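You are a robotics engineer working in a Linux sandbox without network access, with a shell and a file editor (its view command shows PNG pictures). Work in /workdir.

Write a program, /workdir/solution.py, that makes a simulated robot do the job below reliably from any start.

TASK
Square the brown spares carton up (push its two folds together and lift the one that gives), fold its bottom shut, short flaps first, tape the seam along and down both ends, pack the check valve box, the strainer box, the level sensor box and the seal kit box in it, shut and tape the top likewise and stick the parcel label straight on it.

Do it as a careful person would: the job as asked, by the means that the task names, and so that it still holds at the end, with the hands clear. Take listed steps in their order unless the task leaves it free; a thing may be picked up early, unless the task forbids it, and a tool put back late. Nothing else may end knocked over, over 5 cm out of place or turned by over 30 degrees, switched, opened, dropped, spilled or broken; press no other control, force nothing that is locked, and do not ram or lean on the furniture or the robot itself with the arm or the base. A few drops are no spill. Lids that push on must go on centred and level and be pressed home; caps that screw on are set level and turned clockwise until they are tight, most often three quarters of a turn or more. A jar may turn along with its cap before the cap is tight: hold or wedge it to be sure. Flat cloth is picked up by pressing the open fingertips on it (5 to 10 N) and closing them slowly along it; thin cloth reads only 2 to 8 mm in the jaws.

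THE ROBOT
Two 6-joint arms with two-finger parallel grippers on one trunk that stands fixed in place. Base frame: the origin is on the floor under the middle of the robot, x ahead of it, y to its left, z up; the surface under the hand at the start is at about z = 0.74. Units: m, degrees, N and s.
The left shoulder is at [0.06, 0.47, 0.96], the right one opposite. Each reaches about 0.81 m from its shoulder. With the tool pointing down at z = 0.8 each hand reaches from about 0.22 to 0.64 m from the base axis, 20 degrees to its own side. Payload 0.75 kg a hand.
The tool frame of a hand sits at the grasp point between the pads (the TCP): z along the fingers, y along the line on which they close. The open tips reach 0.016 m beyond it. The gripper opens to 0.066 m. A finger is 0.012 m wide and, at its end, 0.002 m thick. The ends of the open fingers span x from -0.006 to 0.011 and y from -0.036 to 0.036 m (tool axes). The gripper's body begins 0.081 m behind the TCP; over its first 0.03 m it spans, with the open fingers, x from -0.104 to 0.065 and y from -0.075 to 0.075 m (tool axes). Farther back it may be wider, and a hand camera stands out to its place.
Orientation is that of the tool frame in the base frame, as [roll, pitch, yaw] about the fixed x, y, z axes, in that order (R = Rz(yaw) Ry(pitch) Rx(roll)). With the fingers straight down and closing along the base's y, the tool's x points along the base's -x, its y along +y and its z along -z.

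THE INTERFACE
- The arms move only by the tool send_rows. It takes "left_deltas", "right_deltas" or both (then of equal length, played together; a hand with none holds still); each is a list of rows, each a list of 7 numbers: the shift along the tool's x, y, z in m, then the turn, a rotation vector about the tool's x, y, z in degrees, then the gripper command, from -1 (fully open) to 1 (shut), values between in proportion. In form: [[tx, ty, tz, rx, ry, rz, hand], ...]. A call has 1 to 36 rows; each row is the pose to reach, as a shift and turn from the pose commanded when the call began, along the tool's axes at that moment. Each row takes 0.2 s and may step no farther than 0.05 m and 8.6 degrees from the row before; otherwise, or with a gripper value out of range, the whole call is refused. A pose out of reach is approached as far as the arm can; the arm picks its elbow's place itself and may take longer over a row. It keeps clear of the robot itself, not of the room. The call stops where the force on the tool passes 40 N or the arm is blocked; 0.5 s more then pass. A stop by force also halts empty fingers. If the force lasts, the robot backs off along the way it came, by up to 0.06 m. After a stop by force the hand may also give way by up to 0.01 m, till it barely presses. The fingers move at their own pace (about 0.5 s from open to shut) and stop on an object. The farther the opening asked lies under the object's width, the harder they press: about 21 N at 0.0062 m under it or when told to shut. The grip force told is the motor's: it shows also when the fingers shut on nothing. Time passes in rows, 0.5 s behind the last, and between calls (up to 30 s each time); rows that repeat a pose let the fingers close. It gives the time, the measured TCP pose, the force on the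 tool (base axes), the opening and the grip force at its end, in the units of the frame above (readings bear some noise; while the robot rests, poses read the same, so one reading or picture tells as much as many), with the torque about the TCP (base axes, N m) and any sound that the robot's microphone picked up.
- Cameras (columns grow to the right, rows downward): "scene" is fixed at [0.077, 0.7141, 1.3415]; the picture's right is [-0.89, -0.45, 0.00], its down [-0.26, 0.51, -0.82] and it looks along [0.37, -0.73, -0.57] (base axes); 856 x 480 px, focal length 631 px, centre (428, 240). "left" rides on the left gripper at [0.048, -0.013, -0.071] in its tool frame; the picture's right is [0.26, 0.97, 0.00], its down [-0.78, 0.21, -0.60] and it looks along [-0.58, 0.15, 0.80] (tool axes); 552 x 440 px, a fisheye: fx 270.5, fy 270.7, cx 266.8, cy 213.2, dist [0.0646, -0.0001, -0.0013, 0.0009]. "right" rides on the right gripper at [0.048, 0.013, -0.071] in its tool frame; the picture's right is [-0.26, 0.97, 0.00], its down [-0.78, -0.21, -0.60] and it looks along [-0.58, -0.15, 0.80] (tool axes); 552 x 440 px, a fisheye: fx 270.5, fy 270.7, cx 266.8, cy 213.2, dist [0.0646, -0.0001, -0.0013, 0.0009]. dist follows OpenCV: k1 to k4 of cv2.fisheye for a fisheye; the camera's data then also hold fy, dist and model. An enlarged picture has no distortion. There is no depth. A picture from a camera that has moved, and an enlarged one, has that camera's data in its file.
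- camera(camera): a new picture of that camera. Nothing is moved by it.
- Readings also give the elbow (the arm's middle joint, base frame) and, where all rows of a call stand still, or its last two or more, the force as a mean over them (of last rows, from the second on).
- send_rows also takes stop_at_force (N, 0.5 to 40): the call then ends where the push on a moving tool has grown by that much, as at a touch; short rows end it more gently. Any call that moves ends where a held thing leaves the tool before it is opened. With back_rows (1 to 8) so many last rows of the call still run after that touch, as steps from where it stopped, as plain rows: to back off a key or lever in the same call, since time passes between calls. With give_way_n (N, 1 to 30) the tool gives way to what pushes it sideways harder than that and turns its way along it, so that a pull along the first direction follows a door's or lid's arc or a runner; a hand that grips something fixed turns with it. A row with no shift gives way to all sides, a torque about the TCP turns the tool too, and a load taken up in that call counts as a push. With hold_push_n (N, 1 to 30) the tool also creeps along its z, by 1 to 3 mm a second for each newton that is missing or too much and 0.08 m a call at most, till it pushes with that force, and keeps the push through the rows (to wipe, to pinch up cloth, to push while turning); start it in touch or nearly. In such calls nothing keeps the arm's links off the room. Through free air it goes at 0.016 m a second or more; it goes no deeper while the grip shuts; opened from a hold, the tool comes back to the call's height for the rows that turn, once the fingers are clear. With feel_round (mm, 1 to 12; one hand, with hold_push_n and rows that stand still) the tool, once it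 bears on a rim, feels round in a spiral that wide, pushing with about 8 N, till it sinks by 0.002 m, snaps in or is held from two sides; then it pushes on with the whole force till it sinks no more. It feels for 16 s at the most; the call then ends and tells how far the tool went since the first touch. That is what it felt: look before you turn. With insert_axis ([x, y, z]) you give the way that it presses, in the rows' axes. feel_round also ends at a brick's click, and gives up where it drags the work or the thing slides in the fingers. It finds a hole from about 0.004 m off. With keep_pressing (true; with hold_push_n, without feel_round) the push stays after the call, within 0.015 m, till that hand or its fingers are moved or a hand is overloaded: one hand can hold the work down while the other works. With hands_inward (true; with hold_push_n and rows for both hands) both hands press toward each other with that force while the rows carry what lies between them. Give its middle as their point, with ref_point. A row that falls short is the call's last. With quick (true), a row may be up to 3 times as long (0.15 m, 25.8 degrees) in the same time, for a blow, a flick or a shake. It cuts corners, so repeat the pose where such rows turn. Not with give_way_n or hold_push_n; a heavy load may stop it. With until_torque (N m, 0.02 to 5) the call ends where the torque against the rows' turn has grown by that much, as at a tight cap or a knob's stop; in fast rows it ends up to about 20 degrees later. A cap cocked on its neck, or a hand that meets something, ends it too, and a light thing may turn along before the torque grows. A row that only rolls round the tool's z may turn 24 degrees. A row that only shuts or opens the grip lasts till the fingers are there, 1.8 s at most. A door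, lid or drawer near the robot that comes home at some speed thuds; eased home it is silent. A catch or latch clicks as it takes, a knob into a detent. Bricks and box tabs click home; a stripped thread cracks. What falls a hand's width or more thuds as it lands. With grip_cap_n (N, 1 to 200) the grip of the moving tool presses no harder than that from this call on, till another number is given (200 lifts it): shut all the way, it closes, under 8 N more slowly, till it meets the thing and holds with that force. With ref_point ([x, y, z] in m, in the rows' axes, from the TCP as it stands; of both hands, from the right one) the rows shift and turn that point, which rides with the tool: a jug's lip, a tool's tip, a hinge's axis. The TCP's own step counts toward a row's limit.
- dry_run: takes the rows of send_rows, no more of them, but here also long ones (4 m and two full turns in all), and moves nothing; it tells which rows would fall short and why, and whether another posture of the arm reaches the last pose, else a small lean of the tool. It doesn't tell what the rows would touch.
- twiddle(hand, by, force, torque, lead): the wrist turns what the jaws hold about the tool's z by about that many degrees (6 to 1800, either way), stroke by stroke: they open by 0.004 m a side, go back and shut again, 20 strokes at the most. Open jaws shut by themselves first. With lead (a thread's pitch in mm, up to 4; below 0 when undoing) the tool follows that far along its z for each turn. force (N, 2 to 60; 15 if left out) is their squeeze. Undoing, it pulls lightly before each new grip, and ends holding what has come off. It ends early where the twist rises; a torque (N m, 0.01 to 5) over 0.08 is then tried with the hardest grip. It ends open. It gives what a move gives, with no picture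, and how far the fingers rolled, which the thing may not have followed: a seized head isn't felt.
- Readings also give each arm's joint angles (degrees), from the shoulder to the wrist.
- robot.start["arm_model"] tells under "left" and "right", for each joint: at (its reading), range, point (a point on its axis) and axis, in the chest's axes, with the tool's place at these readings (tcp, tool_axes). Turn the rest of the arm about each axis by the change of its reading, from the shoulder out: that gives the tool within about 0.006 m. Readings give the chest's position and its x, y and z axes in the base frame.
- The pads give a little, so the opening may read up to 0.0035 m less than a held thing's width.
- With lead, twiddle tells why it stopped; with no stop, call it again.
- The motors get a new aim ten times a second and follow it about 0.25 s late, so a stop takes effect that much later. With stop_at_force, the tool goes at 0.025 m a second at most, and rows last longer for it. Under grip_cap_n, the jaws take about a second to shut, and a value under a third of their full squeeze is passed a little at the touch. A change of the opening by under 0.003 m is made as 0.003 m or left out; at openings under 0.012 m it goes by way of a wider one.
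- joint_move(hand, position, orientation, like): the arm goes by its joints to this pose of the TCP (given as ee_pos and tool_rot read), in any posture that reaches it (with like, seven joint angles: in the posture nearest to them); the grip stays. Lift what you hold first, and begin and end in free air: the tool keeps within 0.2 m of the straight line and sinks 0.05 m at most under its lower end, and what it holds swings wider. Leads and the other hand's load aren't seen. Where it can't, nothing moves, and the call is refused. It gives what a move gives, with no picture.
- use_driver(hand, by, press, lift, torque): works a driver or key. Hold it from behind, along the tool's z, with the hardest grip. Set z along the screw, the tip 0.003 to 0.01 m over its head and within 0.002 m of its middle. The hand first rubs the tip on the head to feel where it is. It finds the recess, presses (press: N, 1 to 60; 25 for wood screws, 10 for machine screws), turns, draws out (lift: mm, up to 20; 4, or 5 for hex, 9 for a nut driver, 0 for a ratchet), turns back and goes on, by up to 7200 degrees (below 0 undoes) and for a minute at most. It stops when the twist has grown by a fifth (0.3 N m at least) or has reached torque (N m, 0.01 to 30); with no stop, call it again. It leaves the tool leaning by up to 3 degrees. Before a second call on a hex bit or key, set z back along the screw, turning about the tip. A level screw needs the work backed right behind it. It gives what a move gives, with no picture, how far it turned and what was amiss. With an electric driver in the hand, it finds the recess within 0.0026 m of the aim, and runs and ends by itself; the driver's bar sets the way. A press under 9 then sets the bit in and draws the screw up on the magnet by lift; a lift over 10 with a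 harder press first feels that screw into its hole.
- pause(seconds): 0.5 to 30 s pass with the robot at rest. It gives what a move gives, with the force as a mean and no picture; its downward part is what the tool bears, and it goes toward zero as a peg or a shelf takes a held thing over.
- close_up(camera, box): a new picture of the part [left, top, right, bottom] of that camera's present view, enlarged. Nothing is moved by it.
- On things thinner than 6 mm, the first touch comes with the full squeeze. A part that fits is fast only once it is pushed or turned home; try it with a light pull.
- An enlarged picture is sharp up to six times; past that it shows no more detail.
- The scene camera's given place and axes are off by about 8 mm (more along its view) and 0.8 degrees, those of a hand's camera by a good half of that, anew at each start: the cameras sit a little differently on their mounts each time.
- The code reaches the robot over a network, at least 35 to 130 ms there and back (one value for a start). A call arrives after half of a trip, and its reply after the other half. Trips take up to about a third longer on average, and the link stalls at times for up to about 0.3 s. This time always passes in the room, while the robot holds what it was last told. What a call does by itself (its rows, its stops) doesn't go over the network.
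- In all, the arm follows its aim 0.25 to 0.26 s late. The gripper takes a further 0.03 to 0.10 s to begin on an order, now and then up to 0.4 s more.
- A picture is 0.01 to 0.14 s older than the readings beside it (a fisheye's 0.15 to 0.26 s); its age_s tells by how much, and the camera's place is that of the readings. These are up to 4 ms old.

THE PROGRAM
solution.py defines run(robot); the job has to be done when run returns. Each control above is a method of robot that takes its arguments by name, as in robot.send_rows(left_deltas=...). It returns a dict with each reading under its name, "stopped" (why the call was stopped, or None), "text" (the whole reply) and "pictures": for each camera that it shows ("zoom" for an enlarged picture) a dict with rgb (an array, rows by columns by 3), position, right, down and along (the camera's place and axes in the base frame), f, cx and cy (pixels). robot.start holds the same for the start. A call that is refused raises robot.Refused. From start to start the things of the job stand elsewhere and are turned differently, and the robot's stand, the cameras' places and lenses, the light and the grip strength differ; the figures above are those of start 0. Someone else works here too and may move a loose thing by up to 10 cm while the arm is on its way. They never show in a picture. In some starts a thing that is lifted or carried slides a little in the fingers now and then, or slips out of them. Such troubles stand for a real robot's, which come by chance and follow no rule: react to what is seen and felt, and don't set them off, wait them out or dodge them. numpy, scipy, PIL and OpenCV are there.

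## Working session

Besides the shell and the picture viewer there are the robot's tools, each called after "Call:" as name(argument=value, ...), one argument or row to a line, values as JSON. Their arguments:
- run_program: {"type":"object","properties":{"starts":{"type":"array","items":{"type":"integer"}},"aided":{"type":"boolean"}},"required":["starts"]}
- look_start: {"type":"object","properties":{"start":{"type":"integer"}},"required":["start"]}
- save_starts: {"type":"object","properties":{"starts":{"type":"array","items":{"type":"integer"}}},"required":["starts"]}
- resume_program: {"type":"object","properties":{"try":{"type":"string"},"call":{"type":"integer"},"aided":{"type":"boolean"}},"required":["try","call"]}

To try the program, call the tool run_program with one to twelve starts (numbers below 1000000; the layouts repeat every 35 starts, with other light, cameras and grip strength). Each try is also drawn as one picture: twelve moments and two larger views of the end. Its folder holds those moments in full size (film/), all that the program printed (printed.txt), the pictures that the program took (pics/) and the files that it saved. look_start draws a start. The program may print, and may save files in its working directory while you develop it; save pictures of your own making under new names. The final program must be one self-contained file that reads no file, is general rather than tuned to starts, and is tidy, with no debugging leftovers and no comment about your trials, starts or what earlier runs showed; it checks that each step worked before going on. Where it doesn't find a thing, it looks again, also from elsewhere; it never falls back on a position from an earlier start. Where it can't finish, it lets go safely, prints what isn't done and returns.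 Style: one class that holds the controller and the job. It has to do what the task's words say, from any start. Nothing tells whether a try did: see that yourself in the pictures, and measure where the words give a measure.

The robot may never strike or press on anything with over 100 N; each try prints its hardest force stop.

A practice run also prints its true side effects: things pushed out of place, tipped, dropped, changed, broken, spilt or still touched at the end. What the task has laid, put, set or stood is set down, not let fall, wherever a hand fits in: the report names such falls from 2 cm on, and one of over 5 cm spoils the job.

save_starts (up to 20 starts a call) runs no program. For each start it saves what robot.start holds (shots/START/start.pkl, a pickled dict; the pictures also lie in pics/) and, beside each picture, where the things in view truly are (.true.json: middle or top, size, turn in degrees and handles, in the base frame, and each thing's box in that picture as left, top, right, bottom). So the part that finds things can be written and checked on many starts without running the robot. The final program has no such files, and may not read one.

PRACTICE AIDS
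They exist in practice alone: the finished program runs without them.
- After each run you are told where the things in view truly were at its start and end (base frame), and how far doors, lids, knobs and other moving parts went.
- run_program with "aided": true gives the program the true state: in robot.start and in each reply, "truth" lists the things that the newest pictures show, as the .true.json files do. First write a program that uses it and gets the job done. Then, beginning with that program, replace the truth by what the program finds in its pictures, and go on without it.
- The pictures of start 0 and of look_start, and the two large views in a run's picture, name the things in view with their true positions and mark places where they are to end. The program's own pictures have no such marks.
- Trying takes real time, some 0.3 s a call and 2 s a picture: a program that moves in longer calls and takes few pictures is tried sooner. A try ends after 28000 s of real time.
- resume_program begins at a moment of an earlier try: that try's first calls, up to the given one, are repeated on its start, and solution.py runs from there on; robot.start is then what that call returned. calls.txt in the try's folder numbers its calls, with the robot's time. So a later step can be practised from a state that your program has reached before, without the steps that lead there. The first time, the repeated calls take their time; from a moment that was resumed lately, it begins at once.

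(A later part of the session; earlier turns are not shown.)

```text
truly, at the start (base frame, m): brown spares carton middle [0.443, -0.151, 0.742], turned -96.0 degrees; check valve box middle [0.485, 0.36, 0.757], turned 40.0 degrees; brown spares carton inside top [0.401, -0.147, 0.818], turned -96.0 degrees; strainer box middle [0.352, 0.036, 0.76], turned 174.0 degrees; level sensor box middle [0.333, 0.131, 0.755], turned -58.0 degrees; seal kit box middle [0.469, 0.133, 0.754], turned -35.0 degrees; parcel label middle [0.637, 0.143, 0.815], turned -99.0 degrees; brown spares carton left bottom flap middle [0.364, -0.108, 0.748], turned to 0.0 degrees (shut 90.0, open 0.0); brown spares carton front bottom flap middle [0.357, -0.143, 0.742], turned to 0.0 degrees (shut 90.0, open 0.0); brown spares carton left wall middle [0.447, -0.117, 0.748], turned to 2.0 degrees (shut 90.0, open 0.0); brown spares carton left top flap middle [0.529, -0.125, 0.748], turned to 0.0 degrees (shut 90.0, open 0.0); brown spares carton front top flap middle [0.529, -0.16, 0.742], turned to 0.0 degrees (shut 90.0, open 0.0); brown spares carton back bottom flap middle [0.342, -0.292, 0.751], turned to 0.0 degrees (shut 90.0, open 0.0); brown spares carton back wall middle [0.428, -0.301, 0.751], turned to 178.0 degrees (shut 90.0, open 0.0); brown spares carton back top flap middle [0.514, -0.309, 0.751], turned to 0.0 degrees (shut 90.0, open 0.0); label feeder middle [0.663, 0.139, 0.777], turned -99.0 degrees
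truly, at the end (base frame, m): brown spares carton middle [0.45, -0.177, 0.79], turned -55.0 degrees; parcel label middle [0.4, -0.202, 0.84], turned -145.0 degrees; brown spares carton right top flap middle [0.428, -0.282, 0.834], turned to 90.0 degrees (shut 90.0, open 0.0); brown spares carton back top flap middle [0.355, -0.244, 0.838], turned to 90.0 degrees (shut 90.0, open 0.0); brown spares carton right wall middle [0.45, -0.313, 0.79], turned to 89.2 degrees (shut 90.0, open 0.0); brown spares carton back wall middle [0.324, -0.266, 0.79], turned to 90.8 degrees (shut 90.0, open 0.0); brown spares carton front top flap middle [0.418, -0.199, 0.838], turned to 90.3 degrees (shut 90.0, open 0.0)
truly, parts that move: brown spares carton left bottom flap turns from 90 (shut) to 0 (open) degrees: 0 at the start, 0 to 142.3 on the way, 89.7 at the end; brown spares carton front bottom flap turns from 90 (shut) to 0 (open) degrees: 0 at the start, 0 to 90.3 on the way, 90 at the end; brown spares carton left wall turns from 90 (shut) to 0 (open) degrees: 2 at the start, 2 to 135 on the way, 89.2 at the end; brown spares carton left top flap turns from 90 (shut) to 0 (open) degrees: 0 at the start, 0 to 140.8 on the way, 90 at the end; brown spares carton front top flap turns from 90 (shut) to 0 (open) degrees: 0 at the start, -71.5 to 90.4 on the way, 90.3 at the end; brown spares carton back bottom flap turns from 90 (shut) to 0 (open) degrees: 0 at the start, -9.6 to 90.3 on the way, 90 at the end; brown spares carton back wall turns from 90 (shut) to 0 (open) degrees: 178 at the start, 45 to 178 on the way, 90.8 at the end; brown spares carton back top flap turns from 90 (shut) to 0 (open) degrees: 0 at the start, -71.4 to 90.3 on the way, 90 at the end
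Done: find the things.
Done: square the carton up.
Done: stand it bottom up.
Done: fold the bottom's short flaps.
Done: shut and tape the bottom.
Done: put the tape gun aside.
Done: lay the carton on its side.
Done: stand it upright.
Done: open it wide.
Done: pack the boxes.
Done: fold the top's short flaps.
Done: shut and tape the top.
Done: stick the label on.
Done: put the tape gun back.

start 193: the program ran to its end; ended at 630 s after 287 calls; force stops 0; side effects: none; picture: runs/075_start193/film.png
truly, at the start (base frame, m): brown spares carton middle [0.328, -0.2, 0.742], turned -90.0 degrees; check valve box middle [0.625, 0.08, 0.757], turned -113.0 degrees; brown spares carton inside top [0.286, -0.201, 0.818], turned -90.0 degrees; strainer box middle [0.472, 0.209, 0.76], turned 97.0 degrees; level sensor box middle [0.381, 0.194, 0.755], turned -120.0 degrees; seal kit box middle [0.28, 0.061, 0.754], turned 90.0 degrees; parcel label middle [0.454, 0.062, 0.815], turned -117.0 degrees; brown spares carton left wall middle [0.328, -0.165, 0.748], turned to 2.0 degrees (shut 90.0, open 0.0); brown spares carton left top flap middle [0.41, -0.165, 0.748], turned to 0.0 degrees (shut 90.0, open 0.0); brown spares carton front top flap middle [0.414, -0.2, 0.742], turned to 0.0 degrees (shut 90.0, open 0.0); label feeder middle [0.478, 0.051, 0.777], turned -117.0 degrees; brown spares carton left bottom flap middle [0.245, -0.166, 0.748], turned to 0.0 degrees (shut 90.0, open 0.0); brown spares carton back wall middle [0.329, -0.35, 0.751], turned to 178.0 degrees (shut 90.0, open 0.0); brown spares carton front bottom flap middle [0.242, -0.201, 0.742], turned to 0.0 degrees (shut 90.0, open 0.0); brown spares carton back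 top flap middle [0.415, -0.35, 0.751], turned to 0.0 degrees (shut 90.0, open 0.0); brown spares carton back bottom flap middle [0.242, -0.351, 0.751], turned to 0.0 degrees (shut 90.0, open 0.0)
truly, at the end (base frame, m): brown spares carton middle [0.327, -0.245, 0.864], turned -56.0 degrees; brown spares carton inside top [0.391, -0.202, 0.906], turned -56.0 degrees; strainer box middle [0.472, 0.209, 0.76], turned 97.0 degrees; level sensor box middle [0.381, 0.194, 0.755], turned -120.0 degrees; seal kit box middle [0.504, 0.342, 0.754], turned 174.0 degrees; parcel label middle [0.454, 0.061, 0.815], turned -116.0 degrees; brown spares carton right bottom flap middle [0.433, -0.264, 0.908], turned to 90.0 degrees (shut 90.0, open 0.0); brown spares carton front bottom flap middle [0.359, -0.224, 0.912], turned to 90.3 degrees (shut 90.0, open 0.0); brown spares carton right wall middle [0.454, -0.296, 0.864], turned to 89.3 degrees (shut 90.0, open 0.0); brown spares carton back bottom flap middle [0.424, -0.182, 0.912], turned to 90.3 degrees (shut 90.0, open 0.0); brown spares carton left bottom flap middle [0.35, -0.142, 0.908], turned to 90.9 degrees (shut 90.0, open 0.0)
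truly, parts that move: brown spares carton left wall turns from 90 (shut) to 0 (open) degrees: 2 at the start, 2 to 135.1 on the way, 89.3 at the end; brown spares carton left top flap turns from 90 (shut) to 0 (open) degrees: 0 at the start, 0 to 0 on the way, -0 at the end; brown spares carton front top flap turns from 90 (shut) to 0 (open) degrees: 0 at the start, 0 to 1.4 on the way, 0.4 at the end; brown spares carton left bottom flap turns from 90 (shut) to 0 (open) degrees: 0 at the start, 0 to 149.8 on the way, 90.9 at the end; brown spares carton back wall turns from 90 (shut) to 0 (open) degrees: 178 at the start, 45 to 178 on the way, 90.7 at the end; brown spares carton front bottom flap turns from 90 (shut) to 0 (open) degrees: 0 at the start, -3.2 to 90.4 on the way, 90.3 at the end; brown spares carton back top flap turns from 90 (shut) to 0 (open) degrees: 0 at the start, -0.9 to 1 on the way, 0.8 at the end; brown spares carton back bottom flap turns from 90 (shut) to 0 (open) degrees: 0 at the start, -12.5 to 90.4 on the way, 90.3 at the end
Done: find the things.
Done: square the carton up.
Done: stand it bottom up.
Done: fold the bottom's short flaps.
Trouble: stopped in row 19 (right hand): the held thing left the tool; the commanded pose is now the measured one.
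Done: shut and tape the bottom.
Trouble: the right hand cannot work at [ 0.515 -0.422  1.078].
Trouble: the right hand cannot work at [ 0.515 -0.422  1.078].
Trouble: the right hand cannot work at [ 0.515 -0.422  1.078].
Trouble: the right hand cannot work at [ 0.515 -0.423  1.078].
Trouble: the right hand cannot work at [ 0.515 -0.423  1.078].
Trouble: the right hand cannot work at [ 0.514 -0.423  1.077].
Not done: put the tape gun aside, lay the carton on its side, stand it upright, open it wide, pack the boxes, fold the top's short flaps, shut and tape the top, stick the label on, put the tape gun back.

start 194: the program ran to its end; ended at 1326 s after 573 calls; force stops 1, the hardest at 40 N; side effects: none; picture: runs/075_start194/film.png
truly, at the start (base frame, m): check valve box middle [0.399, 0.026, 0.757], turned 174.0 degrees; brown spares carton inside top [0.468, -0.125, 0.818], turned -90.0 degrees; strainer box middle [0.384, 0.181, 0.76], turned 132.0 degrees; level sensor box middle [0.559, 0.066, 0.755], turned -58.0 degrees; seal kit box middle [0.53, 0.169, 0.754], turned -127.0 degrees; parcel label middle [0.66, 0.13, 0.815], turned -90.0 degrees; brown spares carton left bottom flap middle [0.428, -0.09, 0.748], turned to 0.0 degrees (shut 90.0, open 0.0); brown spares carton front bottom flap middle [0.424, -0.125, 0.742], turned to 0.0 degrees (shut 90.0, open 0.0); brown spares carton back bottom flap middle [0.424, -0.275, 0.751], turned to 0.0 degrees (shut 90.0, open 0.0); brown spares carton left wall middle [0.51, -0.09, 0.748], turned to 2.0 degrees (shut 90.0, open 0.0); brown spares carton right bottom flap middle [0.428, -0.31, 0.744], turned to -0.0 degrees (shut 90.0, open 0.0); brown spares carton back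 wall middle [0.51, -0.275, 0.751], turned to 178.0 degrees (shut 90.0, open 0.0); brown spares carton right wall middle [0.51, -0.31, 0.744], turned to 2.0 degrees (shut 90.0, open 0.0); brown spares carton left top flap middle [0.592, -0.09, 0.748], turned to 0.0 degrees (shut 90.0, open 0.0); brown spares carton front top flap middle [0.596, -0.125, 0.742], turned to 0.0 degrees (shut 90.0, open 0.0); brown spares carton back top flap middle [0.596, -0.275, 0.751], turned to 0.0 degrees (shut 90.0, open 0.0)
truly, at the end (base frame, m): brown spares carton middle [0.472, -0.174, 0.79], turned -53.0 degrees; parcel label middle [0.424, -0.207, 0.84], turned -141.0 degrees; brown spares carton right top flap middle [0.456, -0.281, 0.834], turned to 90.0 degrees (shut 90.0, open 0.0); brown spares carton back top flap middle [0.381, -0.246, 0.838], turned to 90.0 degrees (shut 90.0, open 0.0); brown spares carton back wall middle [0.351, -0.269, 0.79], turned to 90.8 degrees (shut 90.0, open 0.0); brown spares carton right wall middle [0.479, -0.311, 0.79], turned to 89.2 degrees (shut 90.0, open 0.0)
truly, parts that move: brown spares carton left bottom flap turns from 90 (shut) to 0 (open) degrees: 0 at the start, 0 to 144.4 on the way, 89.7 at the end; brown spares carton front bottom flap turns from 90 (shut) to 0 (open) degrees: 0 at the start, -0.5 to 90.3 on the way, 90 at the end; brown spares carton back bottom flap turns from 90 (shut) to 0 (open) degrees: 0 at the start, -12.9 to 90.3 on the way, 90 at the end; brown spares carton left wall turns from 90 (shut) to 0 (open) degrees: 2 at the start, 2 to 135 on the way, 89.2 at the end; brown spares carton right bottom flap turns from 90 (shut) to 0 (open) degrees: -0 at the start, -0 to 145 on the way,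 89.7 at the end; brown spares carton back wall turns from 90 (shut) to 0 (open) degrees: 178 at the start, 45 to 178 on the way, 90.8 at the end; brown spares carton right wall turns from 90 (shut) to 0 (open) degrees: 2 at the start, 2 to 135 on the way, 89.2 at the end; brown spares carton left top flap turns from 90 (shut) to 0 (open) degrees: 0 at the start, 0 to 147.3 on the way, 90 at the end
Done: find the things.
Done: square the carton up.
Done: stand it bottom up.
Done: fold the bottom's short flaps.
Done: shut and tape the bottom.
Done: put the tape gun aside.
Done: lay the carton on its side.
Done: stand it upright.
Done: open it wide.
Trouble: the strainer is no longer where it was.
Done: pack the boxes.
Done: fold the top's short flaps.
Done: shut and tape the top.
Done: stick the label on.
Done: put the tape gun back.

start 197: the program ran to its end; ended at 1313 s after 555 calls; force stops 0; side effects: none; picture: runs/075_start197/film.png
truly, at the start (base frame, m): brown spares carton middle [0.444, -0.166, 0.742], turned -89.0 degrees; check valve box middle [0.391, 0.05, 0.757], turned 105.0 degrees; brown spares carton inside top [0.402, -0.167, 0.818], turned -89.0 degrees; strainer box middle [0.503, 0.172, 0.76], turned -176.0 degrees; level sensor box middle [0.554, -0.001, 0.755], turned -164.0 degrees; seal kit box middle [0.383, 0.154, 0.754], turned -39.0 degrees; parcel label middle [0.639, 0.126, 0.815], turned -85.0 degrees; brown spares carton front bottom flap middle [0.357, -0.167, 0.742], turned to 0.0 degrees (shut 90.0, open 0.0); brown spares carton left bottom flap middle [0.361, -0.132, 0.748], turned to 0.0 degrees (shut 90.0, open 0.0); brown spares carton left wall middle [0.443, -0.131, 0.748], turned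 to 2.0 degrees (shut 90.0, open 0.0); brown spares carton back bottom flap middle [0.359, -0.317, 0.751], turned to 0.0 degrees (shut 90.0, open 0.0); brown spares carton back wall middle [0.445, -0.316, 0.751], turned to 178.0 degrees (shut 90.0, open 0.0); brown spares carton front top flap middle [0.53, -0.165, 0.742], turned to 0.0 degrees (shut 90.0, open 0.0); brown spares carton left top flap middle [0.526, -0.13, 0.748], turned to 0.0 degrees (shut 90.0, open 0.0); brown spares carton back top flap middle [0.532, -0.315, 0.751], turned to 0.0 degrees (shut 90.0, open 0.0); blue tape gun middle [0.611, -0.48, 0.769], turned 28.0 degrees
truly, at the end (base frame, m): brown spares carton middle [0.462, -0.171, 0.79], turned -52.0 degrees; parcel label middle [0.416, -0.198, 0.84], turned -142.0 degrees; brown spares carton right top flap middle [0.447, -0.277, 0.834], turned to 90.0 degrees (shut 90.0, open 0.0); brown spares carton back top flap middle [0.372, -0.243, 0.838], turned to 90.0 degrees (shut 90.0, open 0.0); brown spares carton back wall middle [0.342, -0.267, 0.79], turned to 90.9 degrees (shut 90.0, open 0.0); brown spares carton right wall middle [0.47, -0.307, 0.79], turned to 89.1 degrees (shut 90.0, open 0.0)
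truly, parts that move: brown spares carton front bottom flap turns from 90 (shut) to 0 (open) degrees: 0 at the start, -0.1 to 90.3 on the way, 90 at the end; brown spares carton left bottom flap turns from 90 (shut) to 0 (open) degrees: 0 at the start, 0 to 149.4 on the way, 89.7 at the end; brown spares carton left wall turns from 90 (shut) to 0 (open) degrees: 2 at the start, 2 to 135 on the way, 89.1 at the end; brown spares carton back bottom flap turns from 90 (shut) to 0 (open) degrees: 0 at the start, -11.7 to 90.4 on the way, 90 at the end; brown spares carton back wall turns from 90 (shut) to 0 (open) degrees: 178 at the start, 45 to 178 on the way, 90.9 at the end; brown spares carton front top flap turns from 90 (shut) to 0 (open) degrees: 0 at the start, -70.4 to 90.4 on the way, 90.3 at the end; brown spares carton left top flap turns from 90 (shut) to 0 (open) degrees: 0 at the start, 0 to 143.7 on the way, 90 at the end; brown spares carton back top flap turns from 90 (shut) to 0 (open) degrees: 0 at the start, -69.2 to 90.3 on the way, 90 at the end
Done: find the things.
Done: square the carton up.
Done: stand it bottom up.
Done: fold the bottom's short flaps.
Done: shut and tape the bottom.
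Done: put the tape gun aside.
Done: lay the carton on its side.
Done: stand it upright.
Done: open it wide.
Done: pack the boxes.
Done: fold the top's short flaps.
Trouble: the right hand cannot work at [ 0.493 -0.276  0.853].
Done: shut and tape the top.
Done: stick the label on.
Done: put the tape gun back.

start 198: the program ran to its end; ended at 592 s after 229 calls; force stops 0; side effects: none; picture: runs/075_start198/film.png
truly, at the start (base frame, m): brown spares carton middle [0.405, -0.04, 0.742], turned -64.0 degrees; check valve box middle [0.358, 0.155, 0.757], turned -171.0 degrees; brown spares carton inside top [0.367, -0.059, 0.818], turned -64.0 degrees; strainer box middle [0.351, 0.339, 0.76], turned 135.0 degrees; level sensor box middle [0.503, 0.153, 0.755], turned 116.0 degrees; seal kit box middle [0.496, 0.264, 0.754], turned -13.0 degrees; parcel label middle [0.639, 0.232, 0.815], turned -75.0 degrees; brown spares carton left bottom flap middle [0.315, -0.046, 0.748], turned to 0.0 degrees (shut 90.0, open 0.0); brown spares carton front bottom flap middle [0.327, -0.079, 0.742], turned to 0.0 degrees (shut 90.0, open 0.0); brown spares carton left wall middle [0.389, -0.009, 0.748], turned to 2.0 degrees (shut 90.0, open 0.0); brown spares carton back bottom flap middle [0.394, -0.213, 0.751], turned to 0.0 degrees (shut 90.0, open 0.0); brown spares carton left top flap middle [0.463, 0.028, 0.748], turned to 0.0 degrees (shut 90.0, open 0.0); brown spares carton back wall middle [0.471, -0.175, 0.751], turned to 178.0 degrees (shut 90.0, open 0.0); brown spares carton front top flap middle [0.482, -0.002, 0.742], turned to 0.0 degrees (shut 90.0, open 0.0); brown spares carton right bottom flap middle [0.413, -0.243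, 0.744], turned to -0.0 degrees (shut 90.0, open 0.0); brown spares carton back top flap middle [0.549, -0.136, 0.751], turned to 0.0 degrees (shut 90.0, open 0.0)
truly, at the end (base frame, m): brown spares carton middle [0.374, -0.132, 0.746], turned -86.0 degrees; check valve box middle [0.523, 0.459, 0.757], turned -142.0 degrees; brown spares carton inside top [0.332, -0.138, 0.822], turned -86.0 degrees; level sensor box middle [0.503, 0.153, 0.755], turned 116.0 degrees; seal kit box middle [0.496, 0.264, 0.754], turned -13.0 degrees; parcel label middle [0.639, 0.232, 0.815], turned -75.0 degrees; blue tape gun middle [0.486, -0.45, 0.769], turned 31.0 degrees
truly, parts that move: brown spares carton left bottom flap turns from 90 (shut) to 0 (open) degrees: 0 at the start, 0 to 0 on the way, 0 at the end; brown spares carton front bottom flap turns from 90 (shut) to 0 (open) degrees: 0 at the start, 0 to 0.2 on the way, 0.2 at the end; brown spares carton left wall turns from 90 (shut) to 0 (open) degrees: 2 at the start, 2 to 2 on the way, 2 at the end; brown spares carton back bottom flap turns from 90 (shut) to 0 (open) degrees: 0 at the start, 0 to 0 on the way, 0 at the end; brown spares carton left top flap turns from 90 (shut) to 0 (open) degrees: 0 at the start, 0 to 0 on the way, 0 at the end; brown spares carton back wall turns from 90 (shut) to 0 (open) degrees: 178 at the start, 178 to 178 on the way, 178 at the end; brown spares carton front top flap turns from 90 (shut) to 0 (open) degrees: 0 at the start, 0 to 0 on the way, 0 at the end; brown spares carton right bottom flap turns from 90 (shut) to 0 (open) degrees: -0 at the start, -0 to 0.1 on the way, 0.1 at the end
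Done: find the things.
Not done: square the carton up, stand it bottom up, fold the bottom's short flaps, shut and tape the bottom, put the tape gun aside, lay the carton on its side, stand it upright, open it wide, pack the boxes, fold the top's short flaps, shut and tape the top, stick the label on, put the tape gun back.

start 199: the program ran to its end; ended at 1330 s after 561 calls; force stops 0; side effects: none; picture: runs/075_start199/film.png
truly, at the start (base frame, m): brown spares carton middle [0.415, -0.082, 0.742], turned -89.0 degrees; check valve box middle [0.348, 0.272, 0.757], turned -74.0 degrees; brown spares carton inside top [0.373, -0.083, 0.818], turned -89.0 degrees; strainer box middle [0.371, 0.076, 0.76], turned 84.0 degrees; level sensor box middle [0.448, 0.244, 0.755], turned -48.0 degrees; seal kit box middle [0.546, 0.131, 0.754], turned 81.0 degrees; parcel label middle [0.631, 0.121, 0.815], turned -89.0 degrees; brown spares carton left bottom flap middle [0.332, -0.048, 0.748], turned to 0.0 degrees (shut 90.0, open 0.0); brown spares carton front bottom flap middle [0.328, -0.083, 0.742], turned to 0.0 degrees (shut 90.0, open 0.0); brown spares carton left wall middle [0.414, -0.047, 0.748], turned to 2.0 degrees (shut 90.0, open 0.0); brown spares carton back bottom flap middle [0.33, -0.233, 0.751], turned to 0.0 degrees (shut 90.0, open 0.0); brown spares carton back wall middle [0.416, -0.232, 0.751], turned to 178.0 degrees (shut 90.0, open 0.0); brown spares carton left top flap middle [0.497, -0.046, 0.748], turned to 0.0 degrees (shut 90.0, open 0.0); brown spares carton front top flap middle [0.501, -0.081, 0.742], turned to 0.0 degrees (shut 90.0, open 0.0); brown spares carton back top flap middle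 [0.503, -0.231, 0.751], turned to 0.0 degrees (shut 90.0, open 0.0); label feeder middle [0.657, 0.121, 0.777], turned -89.0 degrees
truly, at the end (base frame, m): brown spares carton middle [0.457, -0.174, 0.79], turned -52.0 degrees; parcel label middle [0.409, -0.202, 0.84], turned -141.0 degrees; brown spares carton right top flap middle [0.442, -0.28, 0.834], turned to 90.0 degrees (shut 90.0, open 0.0); brown spares carton back top flap middle [0.367, -0.246, 0.838], turned to 90.0 degrees (shut 90.0, open 0.0); blue tape gun middle [0.493, -0.46, 0.769], turned -13.0 degrees; brown spares carton right wall middle [0.465, -0.31, 0.79], turned to 89.4 degrees (shut 90.0, open 0.0); brown spares carton back wall middle [0.336, -0.269, 0.79], turned to 90.6 degrees (shut 90.0, open 0.0)
truly, parts that move: brown spares carton left bottom flap turns from 90 (shut) to 0 (open) degrees: 0 at the start, 0 to 142.7 on the way, 89.7 at the end; brown spares carton front bottom flap turns from 90 (shut) to 0 (open) degrees: 0 at the start, 0 to 90.3 on the way, 90 at the end; brown spares carton left wall turns from 90 (shut) to 0 (open) degrees: 2 at the start, 2 to 135 on the way, 89.4 at the end; brown spares carton back bottom flap turns from 90 (shut) to 0 (open) degrees: 0 at the start, -11.2 to 90.3 on the way, 90 at the end; brown spares carton back wall turns from 90 (shut) to 0 (open) degrees: 178 at the start, 45 to 178 on the way, 90.6 at the end; brown spares carton left top flap turns from 90 (shut) to 0 (open) degrees: 0 at the start, 0 to 140.4 on the way, 90 at the end; brown spares carton front top flap turns from 90 (shut) to 0 (open) degrees: 0 at the start, -69.4 to 90.3 on the way, 90.3 at the end; brown spares carton back top flap turns from 90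 (shut) to 0 (open) degrees: 0 at the start, -73.9 to 90.3 on the way, 90 at the end
Done: find the things.
Done: square the carton up.
Done: stand it bottom up.
Done: fold the bottom's short flaps.
Done: shut and tape the bottom.
Done: put the tape gun aside.
Done: lay the carton on its side.
Done: stand it upright.
Done: open it wide.
Done: pack the boxes.
Done: fold the top's short flaps.
Done: shut and tape the top.
Done: stick the label on.
Done: put the tape gun back.

start 200: the program ran to its end; ended at 1335 s after 574 calls; force stops 0; side effects: none; picture: runs/075_start200/film.png
truly, at the start (base frame, m): brown spares carton middle [0.369, -0.146, 0.742], turned -75.0 degrees; check valve box middle [0.391, 0.049, 0.757], turned -174.0 degrees; brown spares carton inside top [0.328, -0.156, 0.818], turned -75.0 degrees; strainer box middle [0.494, 0.144, 0.76], turned 63.0 degrees; level sensor box middle [0.349, 0.321, 0.755], turned 136.0 degrees; seal kit box middle [0.375, 0.154, 0.754], turned -42.0 degrees; parcel label middle [0.602, 0.101, 0.815], turned -94.0 degrees; brown spares carton back wall middle [0.407, -0.291, 0.751], turned to 178.0 degrees (shut 90.0, open 0.0); brown spares carton left wall middle [0.36, -0.112, 0.748], turned to 2.0 degrees (shut 90.0, open 0.0); brown spares carton front bottom flap middle [0.286, -0.167, 0.742], turned to 0.0 degrees (shut 90.0, open 0.0); brown spares carton back bottom flap middle [0.323, -0.313, 0.751], turned to 0.0 degrees (shut 90.0, open 0.0); brown spares carton left bottom flap middle [0.281, -0.133, 0.748], turned to 0.0 degrees (shut 90.0, open 0.0); brown spares carton front top flap middle [0.453, -0.124, 0.742], turned to 0.0 degrees (shut 90.0, open 0.0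); brown spares carton left top flap middle [0.44, -0.091, 0.748], turned to 0.0 degrees (shut 90.0, open 0.0); brown spares carton back top flap middle [0.491, -0.269, 0.751], turned to 0.0 degrees (shut 90.0, open 0.0); brown spares carton right wall middle [0.416, -0.325, 0.744], turned to 2.0 degrees (shut 90.0, open 0.0)
truly, at the end (base frame, m): brown spares carton middle [0.446, -0.179, 0.79], turned -54.0 degrees; parcel label middle [0.398, -0.206, 0.84], turned -142.0 degrees; brown spares carton right top flap middle [0.428, -0.285, 0.834], turned to 90.0 degrees (shut 90.0, open 0.0); brown spares carton back top flap middle [0.354, -0.249, 0.838], turned to 90.0 degrees (shut 90.0, open 0.0); blue tape gun middle [0.45, -0.499, 0.769], turned 11.0 degrees; brown spares carton right wall middle [0.451, -0.316, 0.79], turned to 89.1 degrees (shut 90.0, open 0.0); brown spares carton back wall middle [0.323, -0.272, 0.79], turned to 90.9 degrees (shut 90.0, open 0.0)
truly, parts that move: brown spares carton back wall turns from 90 (shut) to 0 (open) degrees: 178 at the start, 45 to 178 on the way, 90.9 at the end; brown spares carton left wall turns from 90 (shut) to 0 (open) degrees: 2 at the start, 2 to 135 on the way, 89.1 at the end; brown spares carton front bottom flap turns from 90 (shut) to 0 (open) degrees: 0 at the start, -0.9 to 90.3 on the way, 90 at the end; brown spares carton back bottom flap turns from 90 (shut) to 0 (open) degrees: 0 at the start, -14.1 to 90.3 on the way, 90 at the end; brown spares carton left bottom flap turns from 90 (shut) to 0 (open) degrees: 0 at the start, 0 to 145.2 on the way, 89.7 at the end; brown spares carton front top flap turns from 90 (shut) to 0 (open) degrees: 0 at the start, -72.7 to 90.3 on the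 way, 90.3 at the end; brown spares carton left top flap turns from 90 (shut) to 0 (open) degrees: 0 at the start, 0 to 145 on the way, 90 at the end; brown spares carton back top flap turns from 90 (shut) to 0 (open) degrees: 0 at the start, -73.2 to 90.4 on the way, 90 at the end
Done: find the things.
Done: square the carton up.
Done: stand it bottom up.
Done: fold the bottom's short flaps.
Done: shut and tape the bottom.
Done: put the tape gun aside.
Done: lay the carton on its side.
Done: stand it upright.
Done: open it wide.
Trouble: the strainer is no longer where it was.
Done: pack the boxes.
Done: fold the top's short flaps.
Done: shut and tape the top.
Done: stick the label on.
Done: put the tape gun back.

start 201: the program ran to its end; ended at 1186 s after 491 calls; force stops 0; side effects: none; picture: runs/075_start201/film.png
truly, at the start (base frame, m): brown spares carton middle [0.371, -0.126, 0.742], turned -71.0 degrees; check valve box middle [0.394, 0.179, 0.757], turned -63.0 degrees; brown spares carton inside top [0.331, -0.139, 0.818], turned -71.0 degrees; strainer box middle [0.305, 0.15, 0.76], turned -122.0 degrees; level sensor box middle [0.473, 0.204, 0.755], turned 93.0 degrees; seal kit box middle [0.427, 0.324, 0.754], turned 117.0 degrees; parcel label middle [0.593, 0.195, 0.815], turned -91.0 degrees; brown spares carton left wall middle [0.359, -0.093, 0.748], turned to 2.0 degrees (shut 90.0, open 0.0); brown spares carton left bottom flap middle [0.281, -0.119, 0.748], turned to 0.0 degrees (shut 90.0, open 0.0); brown spares carton front bottom flap middle [0.289, -0.154, 0.742], turned to 0.0 degrees (shut 90.0, open 0.0); brown spares carton left top flap middle [0.437, -0.066, 0.748], turned to 0.0 degrees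 (shut 90.0, open 0.0); brown spares carton front top flap middle [0.452, -0.098, 0.742], turned to 0.0 degrees (shut 90.0, open 0.0); brown spares carton back wall middle [0.419, -0.268, 0.751], turned to 178.0 degrees (shut 90.0, open 0.0); brown spares carton back bottom flap middle [0.337, -0.296, 0.751], turned to 0.0 degrees (shut 90.0, open 0.0); label feeder middle [0.619, 0.194, 0.777], turned -91.0 degrees; brown spares carton back top flap middle [0.501, -0.24, 0.751], turned to 0.0 degrees (shut 90.0, open 0.0)
truly, at the end (base frame, m): brown spares carton middle [0.43, -0.168, 0.79], turned -53.0 degrees; parcel label middle [0.385, -0.197, 0.84], turned -142.0 degrees; brown spares carton right top flap middle [0.414, -0.274, 0.834], turned to 90.0 degrees (shut 90.0, open 0.0); brown spares carton back top flap middle [0.34, -0.24, 0.838], turned to 90.0 degrees (shut 90.0, open 0.0); brown spares carton right wall middle [0.438, -0.304, 0.79], turned to 89.0 degrees (shut 90.0, open 0.0); brown spares carton back wall middle [0.31, -0.263, 0.79], turned to 91.0 degrees (shut 90.0, open 0.0)
truly, parts that move: brown spares carton left wall turns from 90 (shut) to 0 (open) degrees: 2 at the start, 2 to 135 on the way, 89 at the end; brown spares carton left bottom flap turns from 90 (shut) to 0 (open) degrees: 0 at the start, 0 to 146.1 on the way, 89.7 at the end; brown spares carton front bottom flap turns from 90 (shut) to 0 (open) degrees: 0 at the start, -0.1 to 90.3 on the way, 90 at the end; brown spares carton left top flap turns from 90 (shut) to 0 (open) degrees: 0 at the start, 0 to 148.5 on the way, 90 at the end; brown spares carton front top flap turns from 90 (shut) to 0 (open) degrees: 0 at the start, -69.1 to 90.3 on the way,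 90.3 at the end; brown spares carton back wall turns from 90 (shut) to 0 (open) degrees: 178 at the start, 45 to 178 on the way, 91 at the end; brown spares carton back bottom flap turns from 90 (shut) to 0 (open) degrees: 0 at the start, -15 to 90.3 on the way, 90 at the end; brown spares carton back top flap turns from 90 (shut) to 0 (open) degrees: 0 at the start, -65.8 to 90.3 on the way, 90 at the end
Done: find the things.
Done: square the carton up.
Done: stand it bottom up.
Done: fold the bottom's short flaps.
Done: shut and tape the bottom.
Done: put the tape gun aside.
Done: lay the carton on its side.
Done: stand it upright.
Done: open it wide.
Done: pack the boxes.
Done: fold the top's short flaps.
Done: shut and tape the top.
Done: stick the label on.
Done: put the tape gun back.

start 203: the program ran to its end; ended at 1480 s after 614 calls; force stops 0; side effects: none; picture: runs/075_start203/film.png
truly, at the start (base frame, m): brown spares carton middle [0.376, -0.122, 0.742], turned -66.0 degrees; check valve box middle [0.323, 0.267, 0.757], turned -177.0 degrees; brown spares carton inside top [0.338, -0.139, 0.818], turned -66.0 degrees; strainer box middle [0.305, 0.14, 0.76], turned 64.0 degrees; level sensor box middle [0.451, 0.09, 0.755], turned -74.0 degrees; seal kit box middle [0.434, 0.199, 0.754], turned 20.0 degrees; parcel label middle [0.571, 0.141, 0.815], turned -74.0 degrees; brown spares carton left bottom flap middle [0.287, -0.123, 0.748], turned to 0.0 degrees (shut 90.0, open 0.0); brown spares carton left wall middle [0.362, -0.09, 0.748], turned to 2.0 degrees (shut 90.0, open 0.0); brown spares carton front bottom flap middle [0.297, -0.156, 0.742], turned to 0.0 degrees (shut 90.0, open 0.0); brown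 spares carton left top flap middle [0.438, -0.057, 0.748], turned to 0.0 degrees (shut 90.0, open 0.0); brown spares carton front top flap middle [0.455, -0.087, 0.742], turned to 0.0 degrees (shut 90.0, open 0.0); brown spares carton back bottom flap middle [0.357, -0.294, 0.751], turned to 0.0 degrees (shut 90.0, open 0.0); brown spares carton back wall middle [0.436, -0.259, 0.751], turned to 178.0 degrees (shut 90.0, open 0.0); label feeder middle [0.596, 0.148, 0.777], turned -74.0 degrees; brown spares carton back top flap middle [0.515, -0.224, 0.751], turned to 0.0 degrees (shut 90.0, open 0.0)
truly, at the end (base frame, m): brown spares carton middle [0.442, -0.172, 0.79], turned -55.0 degrees; parcel label middle [0.394, -0.196, 0.84], turned -143.0 degrees; brown spares carton right top flap middle [0.422, -0.279, 0.834], turned to 90.0 degrees (shut 90.0, open 0.0); brown spares carton back top flap middle [0.35, -0.242, 0.838], turned to 90.0 degrees (shut 90.0, open 0.0); brown spares carton right wall middle [0.445, -0.309, 0.79], turned to 88.6 degrees (shut 90.0, open 0.0); blue tape gun middle [0.513, -0.481, 0.769], turned 18.0 degrees; brown spares carton back wall middle [0.319, -0.264, 0.79], turned to 91.4 degrees (shut 90.0, open 0.0)
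truly, parts that move: brown spares carton left bottom flap turns from 90 (shut) to 0 (open) degrees: 0 at the start, 0 to 149 on the way, 89.7 at the end; brown spares carton left wall turns from 90 (shut) to 0 (open) degrees: 2 at the start, 2 to 135 on the way, 88.6 at the end; brown spares carton front bottom flap turns from 90 (shut) to 0 (open) degrees: 0 at the start, -1 to 90.3 on the way, 90 at the end; brown spares carton left top flap turns from 90 (shut) to 0 (open) degrees: 0 at the start, 0 to 146 on the way, 90 at the end; brown spares carton front top flap turns from 90 (shut) to 0 (open) degrees: 0 at the start, -71 to 90.3 on the way, 90.3 at the end; brown spares carton back bottom flap turns from 90 (shut) to 0 (open) degrees: 0 at the start, -9.2 to 90.3 on the way, 90 at the end; brown spares carton back wall turns from 90 (shut) to 0 (open) degrees: 178 at the start, 45 to 178 on the way, 91.4 at the end; brown spares carton back top flap turns from 90 (shut) to 0 (open) degrees: 0 at the start, -70 to 90.3 on the way, 90 at the end
Done: find the things.
Done: square the carton up.
Done: stand it bottom up.
Done: fold the bottom's short flaps.
Done: shut and tape the bottom.
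Done: put the tape gun aside.
Done: lay the carton on its side.
Done: stand it upright.
Done: open it wide.
Trouble: the level sensor is no longer where it was.
Done: pack the boxes.
Done: fold the top's short flaps.
Done: shut and tape the top.
Done: stick the label on.
Done: put the tape gun back.
```

```bash
cd /workdir; cat runs/075_start198/printed.txt; echo ----; cat runs/075_start193/printed.txt; echo; wc -l runs/075_start198/calls.txt runs/075_start193/calls.txt; ls runs/075_start198/pics | head -80
```

```text
Done: find the things.
Not done: square the carton up, stand it bottom up, fold the bottom's short flaps, shut and tape the bottom, put the tape gun aside, lay the carton on its side, stand it upright, open it wide, pack the boxes, fold the top's short flaps, shut and tape the top, stick the label on, put the tape gun back.
----
Done: find the things.
Done: square the carton up.
Done: stand it bottom up.
Done: fold the bottom's short flaps.
Trouble: stopped in row 19 (right hand): the held thing left the tool; the commanded pose is now the measured one.
Done: shut and tape the bottom.
Trouble: the right hand cannot work at [ 0.515 -0.422  1.078].
Trouble: the right hand cannot work at [ 0.515 -0.422  1.078].
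Trouble: the right hand cannot work at [ 0.515 -0.422  1.078].
Trouble: the right hand cannot work at [ 0.515 -0.423  1.078].
Trouble: the right hand cannot work at [ 0.515 -0.423  1.078].
Trouble: the right hand cannot work at [ 0.514 -0.423  1.077].
Not done: put the tape gun aside, lay the carton on its side, stand it upright, open it wide, pack the boxes, fold the top's short flaps, shut and tape the top, stick the label on, put the tape gun back.

  229 runs/075_start198/calls.txt
  287 runs/075_start193/calls.txt
  516 total
000_left.json
000_left.png
000_right.json
000_right.png
000_scene.json
000_scene.png
003_left.json
003_left.png
005_left.json
005_left.png
009_right.json
009_right.png
012_right.json
012_right.png
016_left.json
016_left.png
019_left.json
019_left.png
024_left.json
024_left.png
031_left.json
031_left.png
033_left.json
033_left.png
038_left.json
038_left.png
046_right.json
046_right.png
051_right.json
051_right.png
056_right.json
056_right.png
059_right.json
059_right.png
062_right.json
062_right.png
065_right.json
065_right.png
071_left.json
071_left.png
073_left.json
073_left.png
089_left.json
089_left.png
090_right.json
090_right.png
100_left.json
100_left.png
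101_right.json
101_right.png
124_left.json
124_left.png
127_right.json
127_right.png
130_left.json
130_left.png
131_right.json
131_right.png
151_left.json
151_left.png
153_right.json
153_right.png
156_left.json
156_left.png
157_right.json
157_right.png
176_left.json
176_left.png
178_right.json
178_right.png
182_left.json
182_left.png
183_right.json
183_right.png
191_left.json
191_left.png
192_right.json
192_right.png
211_left.json
211_left.png
```

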